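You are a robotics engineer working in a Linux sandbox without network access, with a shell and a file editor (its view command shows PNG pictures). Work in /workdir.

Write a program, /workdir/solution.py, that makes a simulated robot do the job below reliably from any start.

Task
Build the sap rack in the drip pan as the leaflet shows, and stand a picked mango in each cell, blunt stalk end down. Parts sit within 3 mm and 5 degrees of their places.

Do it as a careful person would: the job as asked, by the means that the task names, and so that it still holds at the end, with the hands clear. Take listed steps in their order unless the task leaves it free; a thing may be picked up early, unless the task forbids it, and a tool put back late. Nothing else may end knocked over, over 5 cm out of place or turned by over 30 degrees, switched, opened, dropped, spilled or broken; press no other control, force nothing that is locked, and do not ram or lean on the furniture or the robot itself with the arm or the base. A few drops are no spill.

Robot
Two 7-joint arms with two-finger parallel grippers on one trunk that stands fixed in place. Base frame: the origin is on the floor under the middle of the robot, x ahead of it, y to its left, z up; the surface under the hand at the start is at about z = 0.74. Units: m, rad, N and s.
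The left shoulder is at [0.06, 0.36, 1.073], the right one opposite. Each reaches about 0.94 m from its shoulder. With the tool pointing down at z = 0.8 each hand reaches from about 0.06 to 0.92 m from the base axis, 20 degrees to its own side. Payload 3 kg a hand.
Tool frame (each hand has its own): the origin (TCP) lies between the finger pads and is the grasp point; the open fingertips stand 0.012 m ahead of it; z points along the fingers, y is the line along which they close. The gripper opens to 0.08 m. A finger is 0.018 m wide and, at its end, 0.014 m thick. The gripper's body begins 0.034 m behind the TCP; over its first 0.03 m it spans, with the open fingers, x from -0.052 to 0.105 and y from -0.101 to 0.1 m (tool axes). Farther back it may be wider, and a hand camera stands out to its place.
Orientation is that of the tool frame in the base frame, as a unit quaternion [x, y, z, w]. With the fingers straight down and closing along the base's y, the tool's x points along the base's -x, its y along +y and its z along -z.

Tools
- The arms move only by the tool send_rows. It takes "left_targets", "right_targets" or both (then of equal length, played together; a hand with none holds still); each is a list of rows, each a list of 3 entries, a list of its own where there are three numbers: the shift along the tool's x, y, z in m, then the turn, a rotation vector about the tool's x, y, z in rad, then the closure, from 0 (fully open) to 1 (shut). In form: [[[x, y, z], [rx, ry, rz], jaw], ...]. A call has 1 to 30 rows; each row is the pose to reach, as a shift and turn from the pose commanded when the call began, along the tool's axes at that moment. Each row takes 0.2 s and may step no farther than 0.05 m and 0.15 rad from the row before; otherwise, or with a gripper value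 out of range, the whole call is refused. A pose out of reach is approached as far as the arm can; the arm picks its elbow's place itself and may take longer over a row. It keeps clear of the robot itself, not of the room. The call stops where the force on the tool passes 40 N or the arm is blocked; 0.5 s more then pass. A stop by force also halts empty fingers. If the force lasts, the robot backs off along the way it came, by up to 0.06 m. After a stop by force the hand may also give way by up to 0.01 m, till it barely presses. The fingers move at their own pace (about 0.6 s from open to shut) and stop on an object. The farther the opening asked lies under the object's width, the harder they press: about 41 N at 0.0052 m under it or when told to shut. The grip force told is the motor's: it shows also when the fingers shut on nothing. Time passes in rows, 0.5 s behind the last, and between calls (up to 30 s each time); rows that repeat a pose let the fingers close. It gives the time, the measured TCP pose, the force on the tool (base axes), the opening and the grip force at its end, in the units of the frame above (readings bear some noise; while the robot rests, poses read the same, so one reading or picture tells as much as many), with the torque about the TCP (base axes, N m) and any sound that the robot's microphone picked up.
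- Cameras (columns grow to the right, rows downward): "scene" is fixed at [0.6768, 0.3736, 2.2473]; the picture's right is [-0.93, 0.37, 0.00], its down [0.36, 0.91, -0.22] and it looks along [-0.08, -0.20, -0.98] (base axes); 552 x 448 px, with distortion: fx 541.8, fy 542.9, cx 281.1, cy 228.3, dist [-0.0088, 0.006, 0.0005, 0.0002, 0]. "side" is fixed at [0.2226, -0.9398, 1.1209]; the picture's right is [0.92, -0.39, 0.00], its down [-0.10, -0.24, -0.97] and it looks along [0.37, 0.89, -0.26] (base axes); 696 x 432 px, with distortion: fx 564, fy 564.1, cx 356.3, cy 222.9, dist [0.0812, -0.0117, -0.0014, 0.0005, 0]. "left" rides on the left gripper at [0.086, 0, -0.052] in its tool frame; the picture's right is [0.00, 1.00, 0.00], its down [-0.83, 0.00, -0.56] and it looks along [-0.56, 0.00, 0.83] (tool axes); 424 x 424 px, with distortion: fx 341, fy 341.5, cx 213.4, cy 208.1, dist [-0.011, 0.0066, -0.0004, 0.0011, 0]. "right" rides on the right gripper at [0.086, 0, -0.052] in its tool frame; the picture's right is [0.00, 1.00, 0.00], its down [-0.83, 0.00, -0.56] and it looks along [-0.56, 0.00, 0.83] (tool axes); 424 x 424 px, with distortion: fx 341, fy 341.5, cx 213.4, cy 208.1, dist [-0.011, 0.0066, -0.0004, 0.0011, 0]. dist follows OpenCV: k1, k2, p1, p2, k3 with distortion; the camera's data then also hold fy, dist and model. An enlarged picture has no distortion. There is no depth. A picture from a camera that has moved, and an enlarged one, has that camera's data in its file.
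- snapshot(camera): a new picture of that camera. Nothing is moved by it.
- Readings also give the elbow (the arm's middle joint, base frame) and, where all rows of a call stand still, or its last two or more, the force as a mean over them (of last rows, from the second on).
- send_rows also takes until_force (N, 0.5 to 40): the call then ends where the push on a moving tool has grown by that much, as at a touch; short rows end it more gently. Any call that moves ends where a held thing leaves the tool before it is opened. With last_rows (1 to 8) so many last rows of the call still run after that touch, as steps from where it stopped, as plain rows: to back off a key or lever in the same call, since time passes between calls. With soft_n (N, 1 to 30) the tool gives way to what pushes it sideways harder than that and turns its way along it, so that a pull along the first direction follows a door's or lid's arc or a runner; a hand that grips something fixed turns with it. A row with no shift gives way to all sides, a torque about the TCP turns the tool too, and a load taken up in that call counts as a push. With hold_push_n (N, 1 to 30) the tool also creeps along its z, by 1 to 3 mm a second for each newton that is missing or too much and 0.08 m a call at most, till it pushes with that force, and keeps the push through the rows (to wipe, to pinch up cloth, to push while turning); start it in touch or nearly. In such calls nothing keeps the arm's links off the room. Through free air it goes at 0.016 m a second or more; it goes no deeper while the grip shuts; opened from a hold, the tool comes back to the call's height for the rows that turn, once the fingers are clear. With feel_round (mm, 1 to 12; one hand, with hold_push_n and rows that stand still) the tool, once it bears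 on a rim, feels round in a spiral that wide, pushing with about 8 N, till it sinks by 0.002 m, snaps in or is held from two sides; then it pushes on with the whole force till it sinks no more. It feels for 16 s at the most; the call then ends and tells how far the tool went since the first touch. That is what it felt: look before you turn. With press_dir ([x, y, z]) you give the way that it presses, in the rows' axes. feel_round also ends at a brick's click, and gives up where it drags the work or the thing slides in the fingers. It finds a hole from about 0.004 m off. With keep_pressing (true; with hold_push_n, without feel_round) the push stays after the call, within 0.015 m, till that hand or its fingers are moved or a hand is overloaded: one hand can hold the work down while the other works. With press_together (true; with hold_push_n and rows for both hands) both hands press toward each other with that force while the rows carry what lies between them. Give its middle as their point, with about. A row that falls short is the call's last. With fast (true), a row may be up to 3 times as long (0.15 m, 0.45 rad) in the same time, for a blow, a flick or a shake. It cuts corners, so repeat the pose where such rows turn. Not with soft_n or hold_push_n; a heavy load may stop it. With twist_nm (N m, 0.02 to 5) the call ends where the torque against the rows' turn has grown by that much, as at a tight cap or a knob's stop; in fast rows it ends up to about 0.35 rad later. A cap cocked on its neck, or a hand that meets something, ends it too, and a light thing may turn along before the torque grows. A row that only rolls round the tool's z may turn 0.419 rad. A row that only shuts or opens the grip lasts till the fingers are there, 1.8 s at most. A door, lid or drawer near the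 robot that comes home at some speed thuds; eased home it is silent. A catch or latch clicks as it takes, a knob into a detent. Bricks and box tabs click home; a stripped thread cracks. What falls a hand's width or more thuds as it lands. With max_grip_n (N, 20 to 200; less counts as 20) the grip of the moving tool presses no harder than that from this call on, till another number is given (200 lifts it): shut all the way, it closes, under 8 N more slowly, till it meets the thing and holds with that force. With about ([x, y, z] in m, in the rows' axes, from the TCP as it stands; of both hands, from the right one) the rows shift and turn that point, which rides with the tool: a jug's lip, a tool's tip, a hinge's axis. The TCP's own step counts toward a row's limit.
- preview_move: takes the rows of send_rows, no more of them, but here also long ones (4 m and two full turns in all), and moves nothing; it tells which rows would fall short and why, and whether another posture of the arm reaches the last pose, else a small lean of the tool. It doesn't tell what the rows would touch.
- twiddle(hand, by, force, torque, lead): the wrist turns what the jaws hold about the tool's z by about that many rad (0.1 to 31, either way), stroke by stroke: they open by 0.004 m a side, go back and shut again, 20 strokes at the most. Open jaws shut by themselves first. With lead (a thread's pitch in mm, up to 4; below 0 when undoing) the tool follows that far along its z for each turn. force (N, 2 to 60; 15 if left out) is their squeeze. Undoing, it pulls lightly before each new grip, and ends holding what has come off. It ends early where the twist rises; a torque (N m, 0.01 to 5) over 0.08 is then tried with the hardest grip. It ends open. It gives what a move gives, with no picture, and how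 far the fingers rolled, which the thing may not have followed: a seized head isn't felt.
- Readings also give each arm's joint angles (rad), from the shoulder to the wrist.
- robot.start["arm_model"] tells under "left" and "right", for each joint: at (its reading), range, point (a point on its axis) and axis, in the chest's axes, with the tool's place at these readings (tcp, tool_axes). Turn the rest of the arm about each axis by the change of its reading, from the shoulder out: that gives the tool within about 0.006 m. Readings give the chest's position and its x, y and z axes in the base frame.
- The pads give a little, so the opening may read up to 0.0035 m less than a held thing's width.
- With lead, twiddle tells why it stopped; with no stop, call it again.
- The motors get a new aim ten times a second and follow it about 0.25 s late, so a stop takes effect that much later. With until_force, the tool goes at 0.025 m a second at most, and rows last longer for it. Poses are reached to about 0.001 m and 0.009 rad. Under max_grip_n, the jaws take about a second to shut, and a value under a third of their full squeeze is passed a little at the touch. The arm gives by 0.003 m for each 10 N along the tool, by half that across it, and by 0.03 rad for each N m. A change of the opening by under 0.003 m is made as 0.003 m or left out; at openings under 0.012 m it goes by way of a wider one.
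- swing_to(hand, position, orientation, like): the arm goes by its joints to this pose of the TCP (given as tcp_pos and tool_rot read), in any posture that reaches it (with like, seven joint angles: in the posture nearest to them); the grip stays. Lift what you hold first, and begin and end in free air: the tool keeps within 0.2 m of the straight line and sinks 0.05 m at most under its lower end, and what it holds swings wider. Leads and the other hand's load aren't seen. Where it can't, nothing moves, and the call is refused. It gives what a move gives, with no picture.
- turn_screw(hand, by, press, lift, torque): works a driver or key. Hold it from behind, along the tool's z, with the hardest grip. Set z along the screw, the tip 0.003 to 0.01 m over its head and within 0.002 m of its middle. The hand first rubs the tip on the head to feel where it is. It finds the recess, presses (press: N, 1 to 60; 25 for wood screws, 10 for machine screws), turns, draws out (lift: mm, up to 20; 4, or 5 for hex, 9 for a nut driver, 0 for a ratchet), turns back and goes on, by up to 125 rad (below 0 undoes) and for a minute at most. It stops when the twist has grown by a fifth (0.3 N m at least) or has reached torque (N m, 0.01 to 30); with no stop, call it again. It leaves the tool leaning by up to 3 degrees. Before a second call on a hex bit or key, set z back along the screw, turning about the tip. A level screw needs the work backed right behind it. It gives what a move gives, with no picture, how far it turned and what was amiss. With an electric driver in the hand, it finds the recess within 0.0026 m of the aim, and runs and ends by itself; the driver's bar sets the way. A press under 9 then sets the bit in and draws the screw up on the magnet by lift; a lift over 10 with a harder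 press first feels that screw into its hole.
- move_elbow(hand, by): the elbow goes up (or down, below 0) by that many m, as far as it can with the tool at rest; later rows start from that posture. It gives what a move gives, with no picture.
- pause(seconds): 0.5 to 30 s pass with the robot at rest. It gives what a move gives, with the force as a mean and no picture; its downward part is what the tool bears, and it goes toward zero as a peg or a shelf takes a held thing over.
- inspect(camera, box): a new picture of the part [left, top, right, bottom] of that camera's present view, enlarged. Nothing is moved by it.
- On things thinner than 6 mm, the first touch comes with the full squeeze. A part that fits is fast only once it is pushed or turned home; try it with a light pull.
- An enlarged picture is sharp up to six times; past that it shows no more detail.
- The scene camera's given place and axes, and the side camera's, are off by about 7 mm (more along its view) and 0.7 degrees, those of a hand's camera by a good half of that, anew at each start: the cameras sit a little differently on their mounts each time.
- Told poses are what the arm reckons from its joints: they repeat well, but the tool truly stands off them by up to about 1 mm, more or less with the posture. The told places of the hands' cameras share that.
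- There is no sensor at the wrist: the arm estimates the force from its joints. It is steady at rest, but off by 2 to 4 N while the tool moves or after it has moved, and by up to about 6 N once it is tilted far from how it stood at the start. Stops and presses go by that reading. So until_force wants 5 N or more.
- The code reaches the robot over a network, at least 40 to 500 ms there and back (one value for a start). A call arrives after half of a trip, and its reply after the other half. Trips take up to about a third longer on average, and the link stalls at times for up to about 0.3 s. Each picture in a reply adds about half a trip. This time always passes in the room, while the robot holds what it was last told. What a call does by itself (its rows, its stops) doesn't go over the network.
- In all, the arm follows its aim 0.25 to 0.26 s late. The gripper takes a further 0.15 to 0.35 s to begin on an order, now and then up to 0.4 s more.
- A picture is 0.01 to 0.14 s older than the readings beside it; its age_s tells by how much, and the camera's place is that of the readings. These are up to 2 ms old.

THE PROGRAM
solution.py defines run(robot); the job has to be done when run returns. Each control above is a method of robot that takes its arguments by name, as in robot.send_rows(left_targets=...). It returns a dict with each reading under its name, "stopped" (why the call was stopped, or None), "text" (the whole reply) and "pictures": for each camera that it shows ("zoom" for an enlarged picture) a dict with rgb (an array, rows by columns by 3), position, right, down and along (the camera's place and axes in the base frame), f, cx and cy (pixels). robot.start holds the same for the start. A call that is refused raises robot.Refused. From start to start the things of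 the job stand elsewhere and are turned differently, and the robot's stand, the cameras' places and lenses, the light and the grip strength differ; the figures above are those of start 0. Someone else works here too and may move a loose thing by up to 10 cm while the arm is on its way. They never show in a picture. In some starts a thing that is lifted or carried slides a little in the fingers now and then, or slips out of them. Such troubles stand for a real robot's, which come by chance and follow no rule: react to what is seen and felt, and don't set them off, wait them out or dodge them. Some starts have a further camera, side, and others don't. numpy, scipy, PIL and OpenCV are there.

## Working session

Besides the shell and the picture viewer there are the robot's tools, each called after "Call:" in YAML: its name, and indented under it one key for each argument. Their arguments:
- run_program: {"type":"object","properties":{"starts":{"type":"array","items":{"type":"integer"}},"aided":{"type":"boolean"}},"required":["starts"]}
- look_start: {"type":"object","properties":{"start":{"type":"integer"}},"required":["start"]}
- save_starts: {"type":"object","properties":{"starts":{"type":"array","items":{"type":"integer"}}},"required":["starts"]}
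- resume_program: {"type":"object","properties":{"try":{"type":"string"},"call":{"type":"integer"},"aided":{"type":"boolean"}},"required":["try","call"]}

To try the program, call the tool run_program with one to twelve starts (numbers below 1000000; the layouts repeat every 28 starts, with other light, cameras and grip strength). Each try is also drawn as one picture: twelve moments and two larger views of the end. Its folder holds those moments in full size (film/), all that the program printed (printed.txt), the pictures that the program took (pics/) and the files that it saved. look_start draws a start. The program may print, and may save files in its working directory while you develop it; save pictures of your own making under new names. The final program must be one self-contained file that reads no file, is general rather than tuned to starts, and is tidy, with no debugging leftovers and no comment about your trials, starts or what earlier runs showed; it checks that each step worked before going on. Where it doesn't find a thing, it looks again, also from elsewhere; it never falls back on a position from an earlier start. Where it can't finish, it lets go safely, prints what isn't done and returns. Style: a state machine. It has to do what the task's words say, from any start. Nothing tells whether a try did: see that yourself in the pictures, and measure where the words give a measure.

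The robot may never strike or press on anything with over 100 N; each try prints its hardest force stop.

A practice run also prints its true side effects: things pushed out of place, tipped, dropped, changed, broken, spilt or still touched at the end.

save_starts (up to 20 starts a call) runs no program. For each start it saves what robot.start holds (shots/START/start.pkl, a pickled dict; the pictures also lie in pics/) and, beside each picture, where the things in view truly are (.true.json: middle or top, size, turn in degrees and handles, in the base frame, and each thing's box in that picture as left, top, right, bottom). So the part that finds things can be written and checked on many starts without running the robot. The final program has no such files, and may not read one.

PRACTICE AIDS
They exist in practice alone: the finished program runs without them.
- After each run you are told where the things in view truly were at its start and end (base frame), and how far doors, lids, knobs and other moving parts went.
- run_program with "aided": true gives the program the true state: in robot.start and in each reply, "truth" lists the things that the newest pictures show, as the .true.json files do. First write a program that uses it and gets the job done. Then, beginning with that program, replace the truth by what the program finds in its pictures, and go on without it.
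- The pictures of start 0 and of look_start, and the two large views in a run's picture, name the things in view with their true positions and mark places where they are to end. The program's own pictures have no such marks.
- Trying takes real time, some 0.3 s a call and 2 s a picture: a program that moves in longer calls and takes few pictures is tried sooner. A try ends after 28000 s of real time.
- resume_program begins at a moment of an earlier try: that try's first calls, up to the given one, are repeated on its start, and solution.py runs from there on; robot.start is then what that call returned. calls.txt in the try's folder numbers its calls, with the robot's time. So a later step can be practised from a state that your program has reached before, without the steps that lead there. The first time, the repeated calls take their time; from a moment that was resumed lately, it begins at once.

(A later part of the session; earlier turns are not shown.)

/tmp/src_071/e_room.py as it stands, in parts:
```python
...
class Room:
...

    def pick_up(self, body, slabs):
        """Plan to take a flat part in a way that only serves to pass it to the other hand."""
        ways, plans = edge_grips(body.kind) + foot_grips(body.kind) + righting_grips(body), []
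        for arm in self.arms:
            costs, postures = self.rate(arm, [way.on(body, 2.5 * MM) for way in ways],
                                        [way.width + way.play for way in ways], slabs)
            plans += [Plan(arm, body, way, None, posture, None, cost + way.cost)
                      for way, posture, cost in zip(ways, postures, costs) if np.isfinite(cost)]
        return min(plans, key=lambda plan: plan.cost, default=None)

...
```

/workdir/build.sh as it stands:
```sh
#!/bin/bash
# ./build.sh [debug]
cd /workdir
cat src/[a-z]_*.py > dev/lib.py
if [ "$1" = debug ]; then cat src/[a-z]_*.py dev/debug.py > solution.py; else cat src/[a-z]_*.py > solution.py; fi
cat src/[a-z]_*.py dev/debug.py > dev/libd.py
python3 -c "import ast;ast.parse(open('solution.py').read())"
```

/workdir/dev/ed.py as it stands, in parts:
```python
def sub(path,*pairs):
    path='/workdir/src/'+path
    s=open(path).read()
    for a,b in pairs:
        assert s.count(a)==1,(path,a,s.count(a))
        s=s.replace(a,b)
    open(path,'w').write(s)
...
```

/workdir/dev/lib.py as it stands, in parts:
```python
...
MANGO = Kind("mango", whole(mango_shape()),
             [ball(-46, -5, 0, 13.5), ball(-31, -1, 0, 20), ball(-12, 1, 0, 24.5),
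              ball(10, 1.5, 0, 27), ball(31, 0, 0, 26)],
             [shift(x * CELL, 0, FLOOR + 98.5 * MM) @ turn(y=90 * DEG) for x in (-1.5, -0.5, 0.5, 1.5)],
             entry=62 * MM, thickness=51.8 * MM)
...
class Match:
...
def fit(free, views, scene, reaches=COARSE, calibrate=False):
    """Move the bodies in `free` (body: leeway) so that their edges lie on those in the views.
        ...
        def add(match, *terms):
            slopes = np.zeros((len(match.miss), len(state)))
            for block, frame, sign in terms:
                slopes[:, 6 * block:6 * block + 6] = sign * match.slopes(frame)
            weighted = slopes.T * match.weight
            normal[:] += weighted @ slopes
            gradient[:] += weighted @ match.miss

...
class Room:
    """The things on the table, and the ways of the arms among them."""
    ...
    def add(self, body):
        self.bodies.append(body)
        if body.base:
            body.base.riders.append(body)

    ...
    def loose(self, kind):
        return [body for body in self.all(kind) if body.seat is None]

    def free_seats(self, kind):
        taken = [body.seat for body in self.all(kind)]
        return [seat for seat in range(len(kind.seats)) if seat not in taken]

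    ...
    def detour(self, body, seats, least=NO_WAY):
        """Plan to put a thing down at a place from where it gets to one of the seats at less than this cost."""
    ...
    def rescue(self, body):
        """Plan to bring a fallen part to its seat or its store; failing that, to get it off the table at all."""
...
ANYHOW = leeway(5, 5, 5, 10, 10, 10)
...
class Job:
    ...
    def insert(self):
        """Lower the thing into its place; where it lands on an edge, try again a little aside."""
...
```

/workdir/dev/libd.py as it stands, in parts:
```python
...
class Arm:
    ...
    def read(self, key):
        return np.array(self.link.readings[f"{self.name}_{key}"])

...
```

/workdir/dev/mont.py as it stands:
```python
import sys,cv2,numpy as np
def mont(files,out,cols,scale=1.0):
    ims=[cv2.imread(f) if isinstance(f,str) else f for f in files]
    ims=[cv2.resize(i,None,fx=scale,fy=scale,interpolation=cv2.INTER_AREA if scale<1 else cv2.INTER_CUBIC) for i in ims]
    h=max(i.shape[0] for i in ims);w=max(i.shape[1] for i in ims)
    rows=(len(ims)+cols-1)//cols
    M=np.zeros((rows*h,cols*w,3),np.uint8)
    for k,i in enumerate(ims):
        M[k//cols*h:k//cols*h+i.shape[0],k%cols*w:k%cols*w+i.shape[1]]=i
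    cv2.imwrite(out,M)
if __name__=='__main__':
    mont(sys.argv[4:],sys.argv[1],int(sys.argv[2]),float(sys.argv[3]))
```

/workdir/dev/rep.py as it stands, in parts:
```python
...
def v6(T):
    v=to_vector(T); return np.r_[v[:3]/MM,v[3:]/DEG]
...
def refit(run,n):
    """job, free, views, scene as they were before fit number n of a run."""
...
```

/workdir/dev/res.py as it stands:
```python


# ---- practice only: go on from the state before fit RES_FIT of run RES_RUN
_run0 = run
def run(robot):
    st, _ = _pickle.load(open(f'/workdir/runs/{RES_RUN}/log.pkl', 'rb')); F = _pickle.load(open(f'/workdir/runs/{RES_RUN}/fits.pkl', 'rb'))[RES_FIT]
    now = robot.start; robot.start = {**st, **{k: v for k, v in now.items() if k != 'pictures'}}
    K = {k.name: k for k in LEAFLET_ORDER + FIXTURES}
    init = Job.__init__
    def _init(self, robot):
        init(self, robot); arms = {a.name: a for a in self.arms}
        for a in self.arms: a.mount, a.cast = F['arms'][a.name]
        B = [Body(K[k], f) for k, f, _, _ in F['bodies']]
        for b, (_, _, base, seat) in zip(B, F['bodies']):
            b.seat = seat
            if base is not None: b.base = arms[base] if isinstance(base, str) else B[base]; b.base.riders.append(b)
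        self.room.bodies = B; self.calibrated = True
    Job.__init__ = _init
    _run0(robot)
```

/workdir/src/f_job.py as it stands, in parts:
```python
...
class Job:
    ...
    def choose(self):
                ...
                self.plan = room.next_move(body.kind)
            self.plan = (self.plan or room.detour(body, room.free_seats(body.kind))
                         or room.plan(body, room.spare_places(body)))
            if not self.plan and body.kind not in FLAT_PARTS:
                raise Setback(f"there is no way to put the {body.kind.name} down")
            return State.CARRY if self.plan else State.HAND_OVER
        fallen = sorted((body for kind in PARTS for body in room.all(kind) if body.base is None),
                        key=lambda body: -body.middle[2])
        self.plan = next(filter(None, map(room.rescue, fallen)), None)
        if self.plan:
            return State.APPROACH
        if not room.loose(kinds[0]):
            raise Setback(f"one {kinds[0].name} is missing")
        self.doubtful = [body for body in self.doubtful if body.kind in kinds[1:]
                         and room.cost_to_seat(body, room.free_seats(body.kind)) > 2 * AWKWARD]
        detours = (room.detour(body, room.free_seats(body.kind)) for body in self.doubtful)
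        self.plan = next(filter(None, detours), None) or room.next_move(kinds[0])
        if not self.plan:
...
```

```bash
cd /workdir && cat > dev/o1.py <<'E'
import sys; sys.path.insert(0,'/workdir/dev')
from rep import *
import time
job,free,views,B=refit('072_start243',1207)
room=job.room
(body,)=free
fit({body:ANYHOW},views,B)
if body not in B: room.add(body)
print([(b.kind.name,v6(b.pose).round(0)) for b in B if b.kind is MANGO or b is body])
t=time.time(); print('rescue',room.rescue(body),time.time()-t)
for m in sorted(room.loose(MANGO),key=lambda m:np.linalg.norm(m.middle-body.middle)):
    t=time.time()
    without=Room(room.arms,[b for b in room.bodies if b is not m])
    r=without.rescue(body)
    print(np.linalg.norm(m.middle-body.middle).round(3),'rescue without:',r and (r.cost,r.goal),time.time()-t)
    t=time.time()
    d=room.detour(m,room.free_seats(MANGO))
    print('  detour',d and (d.cost,v6(d.goal.pose).round(0)),time.time()-t)
E
python3 dev/o1.py
```

```text
[('mango', array([550., 401., 763.,   3.,  -6.,  57.])), ('mango', array([ 815., -195.,  763.,    0.,   -6.,   -0.])), ('mango', array([ 790., -103.,  763.,   -1.,   -6.,  -21.])), ('mango', array([ 933., -301.,  763.,    2.,   -6.,   33.])), ('cell divider', array([790., -61., 772.,  -9., 179.,   1.]))]
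rescue None 0.11623692512512207
0.042 rescue without: (np.float64(0.5462640498453173), None) 0.2402973175048828
  detour (np.float64(10.048175419714456), array([ 469., -239.,  763.,   -3.,   -6.,  -52.])) 8.055124521255493
0.136 rescue without: None 0.09613800048828125
  detour (np.float64(2.237774298304796), array([ 469., -239.,  763.,   -3.,   -6.,  -52.])) 8.70002007484436
0.28 rescue without: None 0.08936595916748047
  detour (np.float64(3.278309286393411), array([ 789., -399.,  763.,   -2.,   -6.,  -44.])) 5.013998508453369
0.516 rescue without: None 0.11057281494140625
  detour (np.float64(0.3875976896604919), array([549., 401., 763.,   3.,  -6.,  54.])) 6.060712814331055
```

```bash
cd /workdir && python3 dev/rp.py 072_start253 | fold -w 220;  python3 dev/rp.py 072_start247 | fold -w 220; python3 dev/rp.py 072_start249 | fold -w 220
```

```text
072_start253 pla0r divNr pla1r <[135] SABOTAGE end plate way> <[140] lies [([538, -18, 758], 100), ([584, -200, 792], 0)]> !![140] the end plate has slipped out of the fingers!! <[171] rescue left end plate cost 0.4> pla
1r rod1l rod0l <[289] SABOTAGE bearer rod goal> <[295] lies [([584, -61, 784], 11), ([618, -67, 784], 25)]> !![295] the bearer rod has slipped out of the fingers!! rai0l <[341] SABOTAGE side rail way> <[344] lies [([726,
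 90, 768], 4), ([809, 345, 766], 0)]> !![344] the side rail has slipped out of the fingers!! rai1l rai0l div0r div1r div2r <[558] SABOTAGE cell divider way> <[562] lies [([593, -131, 821], 0), ([561, -301, 778], 0), ([60
2, -63, 821], 0)]> !![562] the cell divider has slipped out of the fingers!! !![596] one cell divider is missing!! !![631] one cell divider is missing!! !![666] one cell divider is missing!! !![699] one cell divider is m
issing!! !![734] one cell divider is missing!! !![769] one cell divider is missing!! div2r !![806] the cell divider is not where it was!! !![839] one cell divider is missing!! div2r man3r(5,-19,up,az180) {f967 man 0.87 4
,0,-4,3,-0,1} man3r(5,-23,up,az165) man3r(6,-23,up,az165) L12 manNr(-20,0,un,az43) ~lay man2r(48,-15,un,az-45) {f1000 man 0.74 3,0,-3,-5,1,-0} man2r(49,-18,un,az-30) L3 man1r(26,-15,un,az-45) {f1016 man 0.63 2,0,-3,-1,1,
3} L3 man0r(10,-19,un,az-90) {f1039 man 0.67 -1,-1,-3,3,1,3} man0r(11,-18,un,az-90) {f1045 man 0.65 2,-0,0,-0,2,-4} L8 T:t81 h131,t89 h119,t93 h124,t86 h127

072_start247 pla0r ~ins pla1r <[103] SABOTAGE end plate goal> <[107] lies [([654, -23, 792], 0), ([392, -110, 792], 0)]> !![107] the end plate has slipped out of the fingers!! rod1l rod0l <[191] SABOTAGE bearer rod way> 
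<[194] lies [([518, -51, 784], 11), ([611, 126, 764], 122)]> !![194] the bearer rod has slipped out of the fingers!! rod0r {f208 rod 0.86 3,-0,2,-0,-0,0} rai0l rai1l <[329] SABOTAGE side rail way> <[332] lies [([549, 44,
 753], 100), ([535, -99, 821], 0)]> !![332] the side rail has slipped out of the fingers!! <[368] rescue left side rail cost 0.7> rai1r div0r div1r <[479] SABOTAGE cell divider way> <[482] lies [([546, -273, 766], 0), ([
532, -167, 752], 90), ([458, -89, 821], 0)]> !![482] the cell divider has slipped out of the fingers!! <[515] rescue left cell divider cost 2.2> divNr {f380 sta 0.00 0,0,0,0,0,0} !![555] the plate stand is not where it w
as!! divNr ~ins div1r div2l div2l div2r man3r(10,-19,un,az0) L14 man2r(10,-19,un,az180) !![773] the mango is not where it was!! man2r(48,-15,un,az-45) L3 manNr(0,0,up,az59) man1r(38,-15,un,az-45) L3 man0r(26,-19,un,az-30
) {f614 pan 0.63 5,-3,1,0,0,0} !![959] the drip pan is not where it was!! T:t83 h127,t90 h119,t82 h129,t77 h132

072_start249 pla0r pla1r <[101] SABOTAGE end plate way> <[105] lies [([570, -65, 792], 0), ([404, 38, 746], 90)]> !![105] the end plate has slipped out of the fingers!! <[139] rescue left end plate cost 1.8> pla1r ~ins d
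ivNr rod0l rod1l <[288] SABOTAGE bearer rod goal> <[293] lies [([462, 21, 784], 11), ([443, -8, 784], 6)]> !![293] the bearer rod has slipped out of the fingers!! rai0l <[338] SABOTAGE side rail goal> <[342] lies [([663,
 421, 766], 0), ([471, 36, 821], 0)]> !![342] the side rail has slipped out of the fingers!! rai1l <[391] lost swing_to [442. -15. 961.] > !![391] a thing has slipped out of the fingers!! <[424] rescue right side rail co
st 0.2> rai1l div0r div1l div2r <[580] SABOTAGE cell divider store> <[583] lies [([491, -339, 778], 0), ([511, -29, 821], 0), ([453, 7, 821], 0)]> !![583] the cell divider has slipped out of the fingers!! div2r div2r !![
633] there is no way to bring the next cell divider to the rack!! div2r {f532 div 0.08 -1,0,9,-0,1,-0} {f533 div 0.91 0,-0,3,0,-1,-0} div2r man3r(26,-15,un,az-45) L5 man2r(26,-15,un,az-45) L6 man1l(26,-15,un,az-45) {f592
 man 0.81 1,-0,-4,-1,4,2} L2 man0r(5,-19,up,az-90) {f613 man 0.67 3,0,-3,2,0,-3} L3 T:t92 h122,t87 h123,t82 h129,t83 h128
```

```bash
cd /workdir && cat dev/hc.py; cat dev/h1.py; grep -n "^\[596\]\|^\[59[0-6]\]" runs/072_start253/debug.txt | cut -c1-170 | tail -40
```

```text
# offline cases for the hunt: every take_stock of aided debug runs in which a flat part was astray
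import sys, re, glob; sys.path.insert(0, '/workdir/dev')
import rep
from rep import *
NAMES = {'end plate': PLATE, 'side rail': RAIL, 'cell divider': DIVIDER}
def cases(run, most=3):
    L = open(f'runs/{run}/debug.txt').read().split('\n'); seen = {}
    blocks = []; cur = None
    for l in L:
        m = re.match(r'\[(\d+)\] == (\w+)', l)
        if m:
            if cur and cur['stock'] and m[2] != 'take_stock': cur['end'] = int(m[1]); blocks.append(cur); cur = None
            if m[2] == 'survey': cur = dict(start=int(m[1]), stock=None, fits=[])
            elif m[2] == 'take_stock' and cur: cur['stock'] = int(m[1])
            elif m[2] == 'calibrate': cur = None
        m = re.match(r'\[\d+\] fit(\d+) (\w+ \w+) share', l)
        if m and cur and cur['stock']: cur['fits'].append((int(m[1]), m[2]))
    for b in blocks:
        if not b['fits']: continue
        job, _, _, B = refit(run, b['fits'][-1][0]); log = job.log
        ids = [i for i in range(b['start'] + 1, b['end'] + 1) if i <= len(log) and log[i - 1][0] == 'inspect']
        truth = {}
        for i in ids:
            for t in log[i - 1][2].get('truth', []):
                if t['name'] in NAMES: truth[t['name'], tuple(np.round(t['centre'], 2))] = t
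        F = rep._cache[run][1][b['fits'][-1][0]]
        known = [x for i, x in enumerate(B) if not (x.kind in NAMES.values() and x.base is None) and not (i in F['free'] and x.kind in NAMES.values())]
        for x in B:
            if x not in known and x.base: x.base.riders.remove(x)
        for (name, c), t in truth.items():
            kind = NAMES[name]
            if all(np.linalg.norm(x.middle - t['centre']) > 0.012 for x in known if x.kind is kind) and t['centre'][2] < 0.9 and sum(x.kind is kind for x in known) < len(kind.seats):
                store = job.room.store_of(kind)
                if min(np.linalg.norm(apply(store.pose @ f, kind.corners.mean(axis=0)) - t['centre']) for _, f in STORES[store.kind]) < 0.006 and t['tilt'] < 12: continue
                seen[name, c] = seen.get((name, c), 0) + 1
                if seen[name, c] > most: continue
                job.room.bodies = known
                job.views = [job.view(i) for i in ids if i <= b['stock']]
                yield job, kind, [job.view(i) for i in ids if i > b['stock']], t, b['end']
if __name__ == '__main__':
    import time
    kinds = [NAMES[k] for k in NAMES if k.split()[1] in sys.argv[1].split(',')]; tally = {}
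    for run in sorted(d[5:] for p in sys.argv[2:] for d in glob.glob(f'runs/{p}*')):
        for job, kind, close, t, call in cases(run):
            if kind not in kinds: continue
            t0 = time.process_time(); before = list(job.room.bodies); job.room.empty_slots = lambda *a: []
            job.find_parts(kind, close)
            new = [b for b in job.room.bodies if b not in before]
            d = min([np.linalg.norm(b.middle - t['centre']) for b in new], default=9); ok = d < 0.004
            tally.setdefault(kind.name, []).append(ok)
            if not ok: print(run, call, kind.name, np.round(np.array(t['centre']) / MM), 'tilt', t['tilt'], 'MISS' if not new else f'WRONG {d / MM:.0f} at {new[0].middle / MM}', f'{time.process_time() - t0:.0f}s', flush=True)
    print({k: f'{sum(v)}/{len(v)}' for k, v in tally.items()})
import sys; sys.path.insert(0,'/workdir/dev')
from rep import *
run, n = sys.argv[1], int(sys.argv[2])
job, free, views, B = refit(run, n)
call = _c = __import__('rep')._cache[run][1][n]['call']
ids = [i for i, (c, k, r) in enumerate(job.log, 1) if c == 'inspect' and i <= call][-12:]
print(ids)
V = [job.view(i) for i in ids]
pick = [V[i] for i in map(int, sys.argv[3:])]
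top = np.hstack([v.picture['rgb'][..., ::-1] for v in pick]); bot = np.hstack([np.dstack([v.maps['ivory'] * 255] * 3).astype(np.uint8) for v in pick])
cv2.imwrite('pics/h1.png', np.vstack([top, bot]))
710:[596] fit399 cell divider share 0.00 moved [ 0.06 -0.07  0.01  0.27  0.    0.01] at [ 512.62 -415.39  748.19] -19.3
711:[596] fit400 cell divider share 0.01 moved [-0.3  -0.02 -0.    0.1   0.    0.  ] at [ 486.48 -405.54  748.21] -19.3
712:[596] fit401 cell divider share 0.00 moved [-0.06  0.06  0.   -0.21  0.   -0.  ] at [ 526.4  -375.49  748.34] -19.3
713:[596] fit402 cell divider share 0.00 moved [-0.06  0.08  0.   -0.29  0.   -0.  ] at [ 526.37 -375.4   748.34] -19.3
714:[596] fit403 cell divider share 0.02 moved [-0.36  0.02  0.   -0.15 -0.   -0.01] at [ 499.8  -367.33  748.44] -19.3
715:[596] fit404 cell divider share 0.03 moved [ 1.29 -0.04  0.01  0.2   0.01  0.  ] at [ 541.52 -336.4   748.5 ] -19.3
716:[596] fit405 cell divider share 0.03 moved [ 0.59 -0.02  0.01  0.14  0.01  0.01] at [ 542.08 -336.62  748.51] -19.3
717:[596] fit406 cell divider share 0.06 moved [-0.39  0.31 -0.03 -1.83  0.01  0.03] at [ 542.06 -337.33  748.5 ] -19.3
718:[596] fit407 cell divider share 0.05 moved [ 0.2   0.03  0.03  0.04  0.02 -0.01] at [ 554.4  -296.33  748.68] -19.3
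719:[596] fit408 cell divider share 0.06 moved [ 0.22  0.02  0.03  0.03  0.01 -0.01] at [ 554.62 -296.38  748.71] -19.3
720:[596] fit409 cell divider share 0.18 moved [-0.47  0.12 -0.01  0.37  0.01 -0.02] at [ 560.62 -299.25  748.68] -19.3
721:[596] fit410 cell divider share 0.44 moved [-0.77  1.76 -1.5   0.24 -0.43 -0.02] at [ 557.89 -305.44  757.57] 140.0
722:[596] fit411 cell divider share 0.33 moved [-0.8   1.28  0.97  0.73  0.02  0.35] at [ 557.98 -305.4   755.96] 140.5
723:[596] fit412 cell divider share 0.42 moved [-0.81 -0.57 -0.85 -3.78 -0.62  0.31] at [ 560.06 -302.83  761.51] 140.3
724:[596] fit413 cell divider share 0.15 moved [-1.    0.01 -2.44  0.54  0.88  2.19] at [ 539.82 -326.6   787.81] 140.1
725:[596] fit414 cell divider share 0.14 moved [-1.35  4.14  1.3   6.5   1.21  2.7 ] at [ 539.29 -327.45  791.84] 140.4
726:[596] fit415 cell divider share 0.14 moved [ 0.66  3.55 -1.6   5.55 -2.01 -1.7 ] at [ 541.13 -322.26  792.08] 136.6
727:[596] fit416 cell divider share 0.07 moved [ 0.03 -0.74 -0.61 -1.14  0.25 -0.47] at [ 528.44 -312.71  758.25] 120.3
728:[596] fit417 cell divider share 0.08 moved [ 1.27 -0.9   0.71 -2.23  0.    0.57] at [ 526.56 -314.57  756.92] 120.5
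729:[596] fit418 cell divider share 0.08 moved [ 0.94 -0.53 -0.91 -1.08 -1.69 -0.53] at [ 530.88 -309.89  757.48] 104.0
730:[596]    drip pan None [601.56 -63.56 739.58] 82.2 up 1.0
731:[596]    plate stand None [ 526.44 -375.54  740.34] -19.3 up 1.0
732:[596]    end plate 0 [ 582.87 -200.28  744.91] 172.2 up 1.0
733:[596]    cell divider 1 [601.78 -63.44 803.58] 172.2 up 1.0
734:[596]    cell divider 0 [ 592.42 -131.8   803.74] 172.2 up 1.0
735:[596]    rail rest None [749.36 328.53 741.04] -74.1 up 1.0
736:[596]    bearer rod 1 [584.87 -61.17 783.63] 82.2 up 1.0
737:[596]    side rail 0 [635.96 -68.12 803.47] 82.2 up 1.0
738:[596]    leaflet None [874.63 -39.58 740.16] -95.3 up 1.0
739:[596]    end plate 1 [620.28  73.17 744.25] 172.2 up 1.0
740:[596]    bearer rod 0 [618.55 -65.78 783.53] 82.2 up 1.0
741:[596]    side rail 1 [567.59 -58.76 803.68] 82.2 up 1.0
742:[596]    mango None [ 710.27 -375.29  763.26] -5.7 up 1.0
743:[596]    mango None [ 690.07 -481.25  763.41] -12.9 up 1.0
744:[596]    mango None [ 772.72 -113.06  763.44] -58.5 up 1.0
745:[596]    mango None [ 770.79 -259.99  763.26] 2.5 up 1.0
746:[596] == choose cpu 198s real 1290s
747:[596] SETBACK one cell divider is missing
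748:[596] == recover cpu 198s real 1290s
749:[596] == survey cpu 198s real 1290s
```

```bash
cd /workdir && awk '/^class Hunt/,/^class RodHunt/' src/c_vision.py | head -120
```

```text
class Hunt:
    """A search for a flat part that lies anyhow: guesses climb to where its outline has the most contrast."""
    LEAST_CONTRAST = 0.08
    random = np.random.default_rng(0)

    def __init__(self, kind, views, known):
        shape = kind.pieces[0][0]
        rim = np.flatnonzero(shape.normals[:, 1, 1] > 0.5)
        rim = rim[np.linspace(0, len(rim) - 1, 40).astype(int)]
        self.middle = kind.corners.mean(axis=0)
        self.points, self.outward = shape.points[rim] * (1, 0, 1) - self.middle, shape.normals[rim, 0]
        alike = [body for body in known if body.kind in (kind, LEAFLET)]
        metal = [body for body in known if body.kind in (PAN, ROD)]
        self.carried_over = [piece for body in known if body.kind in (PAN, STAND, REST) for piece in body.slabs]
        self.maps = {}
        for view in views:
            colour = view.maps[shape.colour]
            if kind is PLATE:       # only its warmer tint tells it from the metal
                colour = np.maximum(view.unexplained(colour, metal), view.maps["ivory"])
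            self.maps[view] = view.unexplained(colour, alike)

    def guesses(self, view, count=3000):
        """Poses on the patches of colour in a view; most of them lie nearly flat or stand nearly upright."""
        colour, random = self.maps[view].astype(float) ** 3 + 1e-9, self.random
        cells = random.choice(colour.size, count, p=colour.ravel() / colour.sum())
        pixels = np.transpose(np.unravel_index(cells, colour.shape)[::-1])
        rays = np.c_[(pixels - view.centre) / view.focal, np.ones(count)] @ view.camera[:3, :3].T
        heights = TABLE + 0.11 * random.random(count) ** 2
        tilts = random.standard_cauchy((count, 2)) * (6, 12) + np.outer(random.random(count) < 0.6, (0, 90))
        frames = np.tile(np.eye(4), (count, 1, 1))
        frames[:, :3, :3] = Rotation.from_euler("ZYX", np.c_[360 * random.random(count), tilts] * DEG).as_matrix()
        frames[:, :3, 3] = view.camera[:3, 3] + rays * ((heights - view.camera[2, 3]) / rays[:, 2])[:, None]
        return frames

    def contrast(self, frames, blur):
        """For each pose, how much more of the colour lies just inside the outline than just outside.

        It counts for less far from the pan and the stores, where the floor shows round the table.
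        """
        probes = np.r_[self.points - blur * self.outward, self.points + blur * self.outward]
        total, count = np.zeros(len(frames)), np.full(len(frames), 0.5)
        for view, colour in self.maps.items():
            seen = view.holds(view.project(frames[:, :3, 3])[0])
            if seen.any():
                near = frames[seen]
                pixels = view.project(probes @ near[:, :3, :3].transpose(0, 2, 1) + near[:, None, :3, 3])[0]
                squareness = abs((unit(view.camera[:3, 3] - near[:, :3, 3]) * near[:, :3, 1]).sum(axis=1))
                inside, outside = np.hsplit(lookup(cv2.GaussianBlur(colour, (0, 0), 350 * blur), pixels), 2)
                weight = np.logical_and(*np.hsplit(view.holds(pixels), 2)) * (0.2 + squareness[:, None])
                total[seen] += (weight * (inside - outside)).mean(axis=1)
                count[seen] += weight.mean(axis=1)
        remoteness = ramp(distances(frames[:, None, :3, 3], 0, self.carried_over, floor=0), 0.1, 0.25)
        return total / count / (1 + 2 * remoteness)

    def best(self, count=5):
        """The part's likeliest poses, all different."""
        frames = np.concatenate([guesses[self.contrast(guesses, 10 * MM).argsort()[-16:]]
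                                 for guesses in map(self.guesses, self.maps)])
        radius = np.linalg.norm(self.middle * 2 + self.points, axis=1).max()
        for blur in np.geomspace(10 * MM, 2 * MM, 24):
            steps = self.random.normal(size=(30, 6)) * blur * (0.7, 0.7, 0.7, 25, 0.7 / radius, 1 / radius)
            moves = [np.eye(4), *map(from_vector, steps), *(turn(y=k * np.pi / 2) for k in (1, 2, 3)),
                     *(shift(k * blur) for k in (-8, -3, 3, 8))]
            tries = frames[:, None] @ np.array(moves)
            scores = self.contrast(tries.reshape(-1, 4, 4), blur).reshape(len(frames), -1)
            frames, scores = tries[np.arange(len(frames)), scores.argmax(axis=1)], scores.max(axis=1)
        found = []
        while len(found) < count and scores.max() > self.LEAST_CONTRAST:
            found.append(frames[scores.argmax()])
            scores[np.linalg.norm(frames[:, :3, 3] - found[-1][:3, 3], axis=1) < 0.02] = 0
        return [frame @ shift(*-self.middle) for frame in found]


class RodHunt(Hunt):
```

```bash
cd /workdir && python3 - <<'E'
import sys; sys.path.insert(0,'/workdir/dev')
from ed import *
sub('e_room.py',('''    def pick_up(self, body, slabs):
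''','''    def make_room(self, body):
        """Plan to move a mango away that keeps the fingers off a fallen part."""
        culprits = (mango for mango in self.loose(MANGO)
                    if Room(self.arms, [other for other in self.bodies if other is not mango]).rescue(body))
        return next(filter(None, (self.detour(mango, self.free_seats(MANGO)) for mango in culprits)), None)

    def pick_up(self, body, slabs):
'''))
sub('f_job.py',('''        self.plan = next(filter(None, map(room.rescue, fallen)), None)
''','''        self.plan = next(filter(None, (way(body) for way in (room.rescue, room.make_room) for body in fallen)), None)
'''))
E
./build.sh debug; awk 'length>120' solution.py | grep -v "^#" | head -3 | cut -c1-100; grep -n "^\[5[4-7][0-9]\] ==\|^\[579\]" runs/072_start243/debug.txt | cut -c1-120 | head -14; grep -n "SETBACK" runs/072_start243/debug.txt | head -6; sed -n '576,582p' runs/072_start243/calls.txt | cut -c1-140
```

```text
        bodies=[(b.kind.name + ('*' if b.kind is GRIPPED_MANGO else ''), b.frame, getattr(b.base, 'n
        free={_ids[id(b)]: l for b, l in free.items()}, views=[(v.call, v.told) for v in views], cal
        _say(f"fit{_D['n']} {b.kind.name} share {r[b]:.2f} moved", _v(inverse(before[b]) @ b.frame),
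689:[540] == choose cpu 195s real 1220s
691:[540] == approach cpu 200s real 1241s
697:[547] == grasp cpu 200s real 1249s
701:[554] == carry cpu 200s real 1253s
705:[561] == insert cpu 202s real 1265s
709:[568] == release cpu 202s real 1273s
712:[571] == check cpu 202s real 1275s
713:[579] fit395 drip pan share 0.86 moved [-0.06  0.07 -0.36  0.11 -0.03 -0.03] at [610.5   79.62 740.17] 80.2
714:[579] fit396 cell divider share 0.90 moved [-0.03 -0.23 -0.27 -0.32  0.02  0.12] at [610.44  79.44 803.9 ] -9.6
715:[579] fit397 cell divider share 0.97 moved [-0.03 -0.17 -0.13 -0.23  0.02  0.11] at [610.45  79.49 804.04] -9.7
716:[579] fit398 cell divider share 0.96 moved [-0.  0.  0.  0.  0.  0.] at [610.44  79.44 803.9 ] -9.6
717:[579] == choose cpu 204s real 1285s
718:[579] SETBACK there is no way to bring the next cell divider to the rack
719:[579] == recover cpu 204s real 1287s
134:[87] SETBACK the end plate has slipped out of the fingers
284:[222] SETBACK the bearer rod has slipped out of the fingers
406:[322] SETBACK the side rail has slipped out of the fingers
596:[504] SETBACK the cell divider has slipped out of the fingers
718:[579] SETBACK there is no way to bring the next cell divider to the rack
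812:[616] SETBACK there is no way to bring the next cell divider to the rack
576 1144.5 s inspect
577 1145.1 s inspect
578 1147.4 s swing_to
579 1149.7 s swing_to
580 1152.2 s swing_to
581 1154.6 s swing_to
582 1157.2 s swing_to
```

```bash
cd /workdir && (cat dev/libd.py dev/res.py; echo "RES_RUN='072_start243'; RES_FIT=398") > solution.py && python3 -c "import ast;ast.parse(open('solution.py').read())" && echo ok
```

```text
ok
```

Call:
resume_program:
  try: "072_start243"
  call: 579

```text
start 243: the program crashed; ended at 1897 s after 355 calls; force stops 0; side effects: none; picture: runs/073_start243/film.png
truly, at the start (base frame, m): drip pan middle [0.609, 0.08, 0.753], turned -100.0 degrees; end plate middle [0.639, -0.294, 0.795], turned -2.0 degrees; end plate middle [0.637, -0.336, 0.795], turned -2.0 degrees; cell divider middle [0.644, -0.168, 0.766], turned -2.0 degrees; cell divider middle [0.642, -0.21, 0.766], turned -2.0 degrees; cell divider middle [0.64, -0.252, 0.766], turned -2.0 degrees; bearer rod middle [0.694, 0.425, 0.761], turned -99.0 degrees; side rail middle [0.777, 0.412, 0.766], turned -99.0 degrees; bearer rod middle [0.735, 0.419, 0.761], turned -99.0 degrees; side rail middle [0.819, 0.405, 0.766], turned -99.0 degrees; picked mango middle [0.788, -0.101, 0.763], turned -20.0 degrees; picked mango middle [0.814, -0.193, 0.763], turned 0.0 degrees; picked mango middle [0.933, -0.298, 0.763], turned 34.0 degrees; picked mango middle [0.758, 0.144, 0.763], turned -89.0 degrees; plate stand middle [0.64, -0.252, 0.75], turned -92.0 degrees; rail rest middle [0.757, 0.415, 0.751], turned -99.0 degrees
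truly, at the end (base frame, m): drip pan middle [0.609, 0.08, 0.753], turned -100.0 degrees; end plate middle [0.586, -0.056, 0.792], turned -10.0 degrees; end plate middle [0.633, 0.216, 0.792], turned 170.0 degrees; cell divider middle [0.598, 0.012, 0.821], turned -10.0 degrees; cell divider middle [0.622, 0.148, 0.821], turned 171.0 degrees; cell divider middle [0.61, 0.08, 0.821], turned -9.0 degrees; bearer rod middle [0.592, 0.083, 0.784], turned -100.0 degrees; side rail middle [0.576, 0.086, 0.821], turned 80.0 degrees; bearer rod middle [0.627, 0.078, 0.784], turned 80.0 degrees; side rail middle [0.644, 0.075, 0.821], turned -100.0 degrees; picked mango middle [0.597, -0.025, 0.84], turned 165.0 degrees; picked mango middle [0.607, 0.045, 0.839], turned -112.0 degrees; picked mango middle [0.619, 0.112, 0.839], turned -140.0 degrees; picked mango middle [0.626, 0.183, 0.839], turned 160.0 degrees
The rack is built and the mangoes stand in it.
Traceback (most recent call last):
  File "solution.py", line 2526, in run
    _run0(robot)
    ~~~~~^^^^^^^
  File "solution.py", line 2500, in run
    _T = robot.snapshot(camera='scene')['truth']
         ~~~~~~~~~~~~~~~~~~~~~~~~~~~~~~^^^^^^^^^
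KeyError: 'truth'
```

```bash
cd /workdir && ./build.sh && wc -l solution.py && awk 'length>120' solution.py | wc -l && grep -n -i "truth\|debug\|pickle\|open(\|sabot\|start[0-9]" solution.py | head; python3 - <<'E'
import ast,re
s=open('/workdir/solution.py').read(); t=ast.parse(s)
names=[n.name for n in ast.walk(t) if isinstance(n,(ast.FunctionDef,ast.ClassDef))]
print('defined but unused:',[n for n in set(names) if len(re.findall(r'\b'+n+r'\b',s))<2 and not n.startswith('__')])
imp=[a.asname or a.name for n in ast.walk(t) if isinstance(n,(ast.Import,ast.ImportFrom)) for a in n.names]
print('unused imports:',[n for n in imp if len(re.findall(r'\b'+n+r'\b',s))<2])
E
md5sum solution.py; cp solution.py runs/final_v4.py; rm -rf runs/src_073_backup; cp -r src runs/src_073_backup; diff runs/final_v3.py solution.py | grep -c '^[<>]'; sed -n 1,30p solution.py
```

```text
2398 solution.py
0
defined but unused: ['check', 'recover', 'approach', 'finish', 'grasp', 'take_stock', 'choose', 'hand_over', 'drag', 'carry', 'lay_down', 'release']
unused imports: []
0fa9224d6ca6278223ee1874dc68ac69  solution.py
68
"""Build the sap rack in the drip pan and stand a mango in each cell, stalk end down.

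The hand cameras measure everything by fitting edge models of the parts to their
pictures. A state machine (Job) takes the parts in the leaflet's order: end plates,
bearer rods, side rails, dividers, mangoes.

Lengths are in metres, except in the drawings of the parts, which are in millimetres.
A pose is a 4 x 4 matrix.
"""
from contextlib import suppress
from copy import copy
from dataclasses import dataclass, replace
from enum import Enum, auto
from functools import cache
from itertools import product

import cv2
import numpy as np
from scipy.interpolate import CubicSpline
from scipy.optimize import linear_sum_assignment
from scipy.spatial.transform import Rotation

MM = 1e-3
DEG = np.pi / 180
TABLE = 0.74
UP = np.array([0.0, 0.0, 1.0])


# ---------------------------------------------------------------- poses
```

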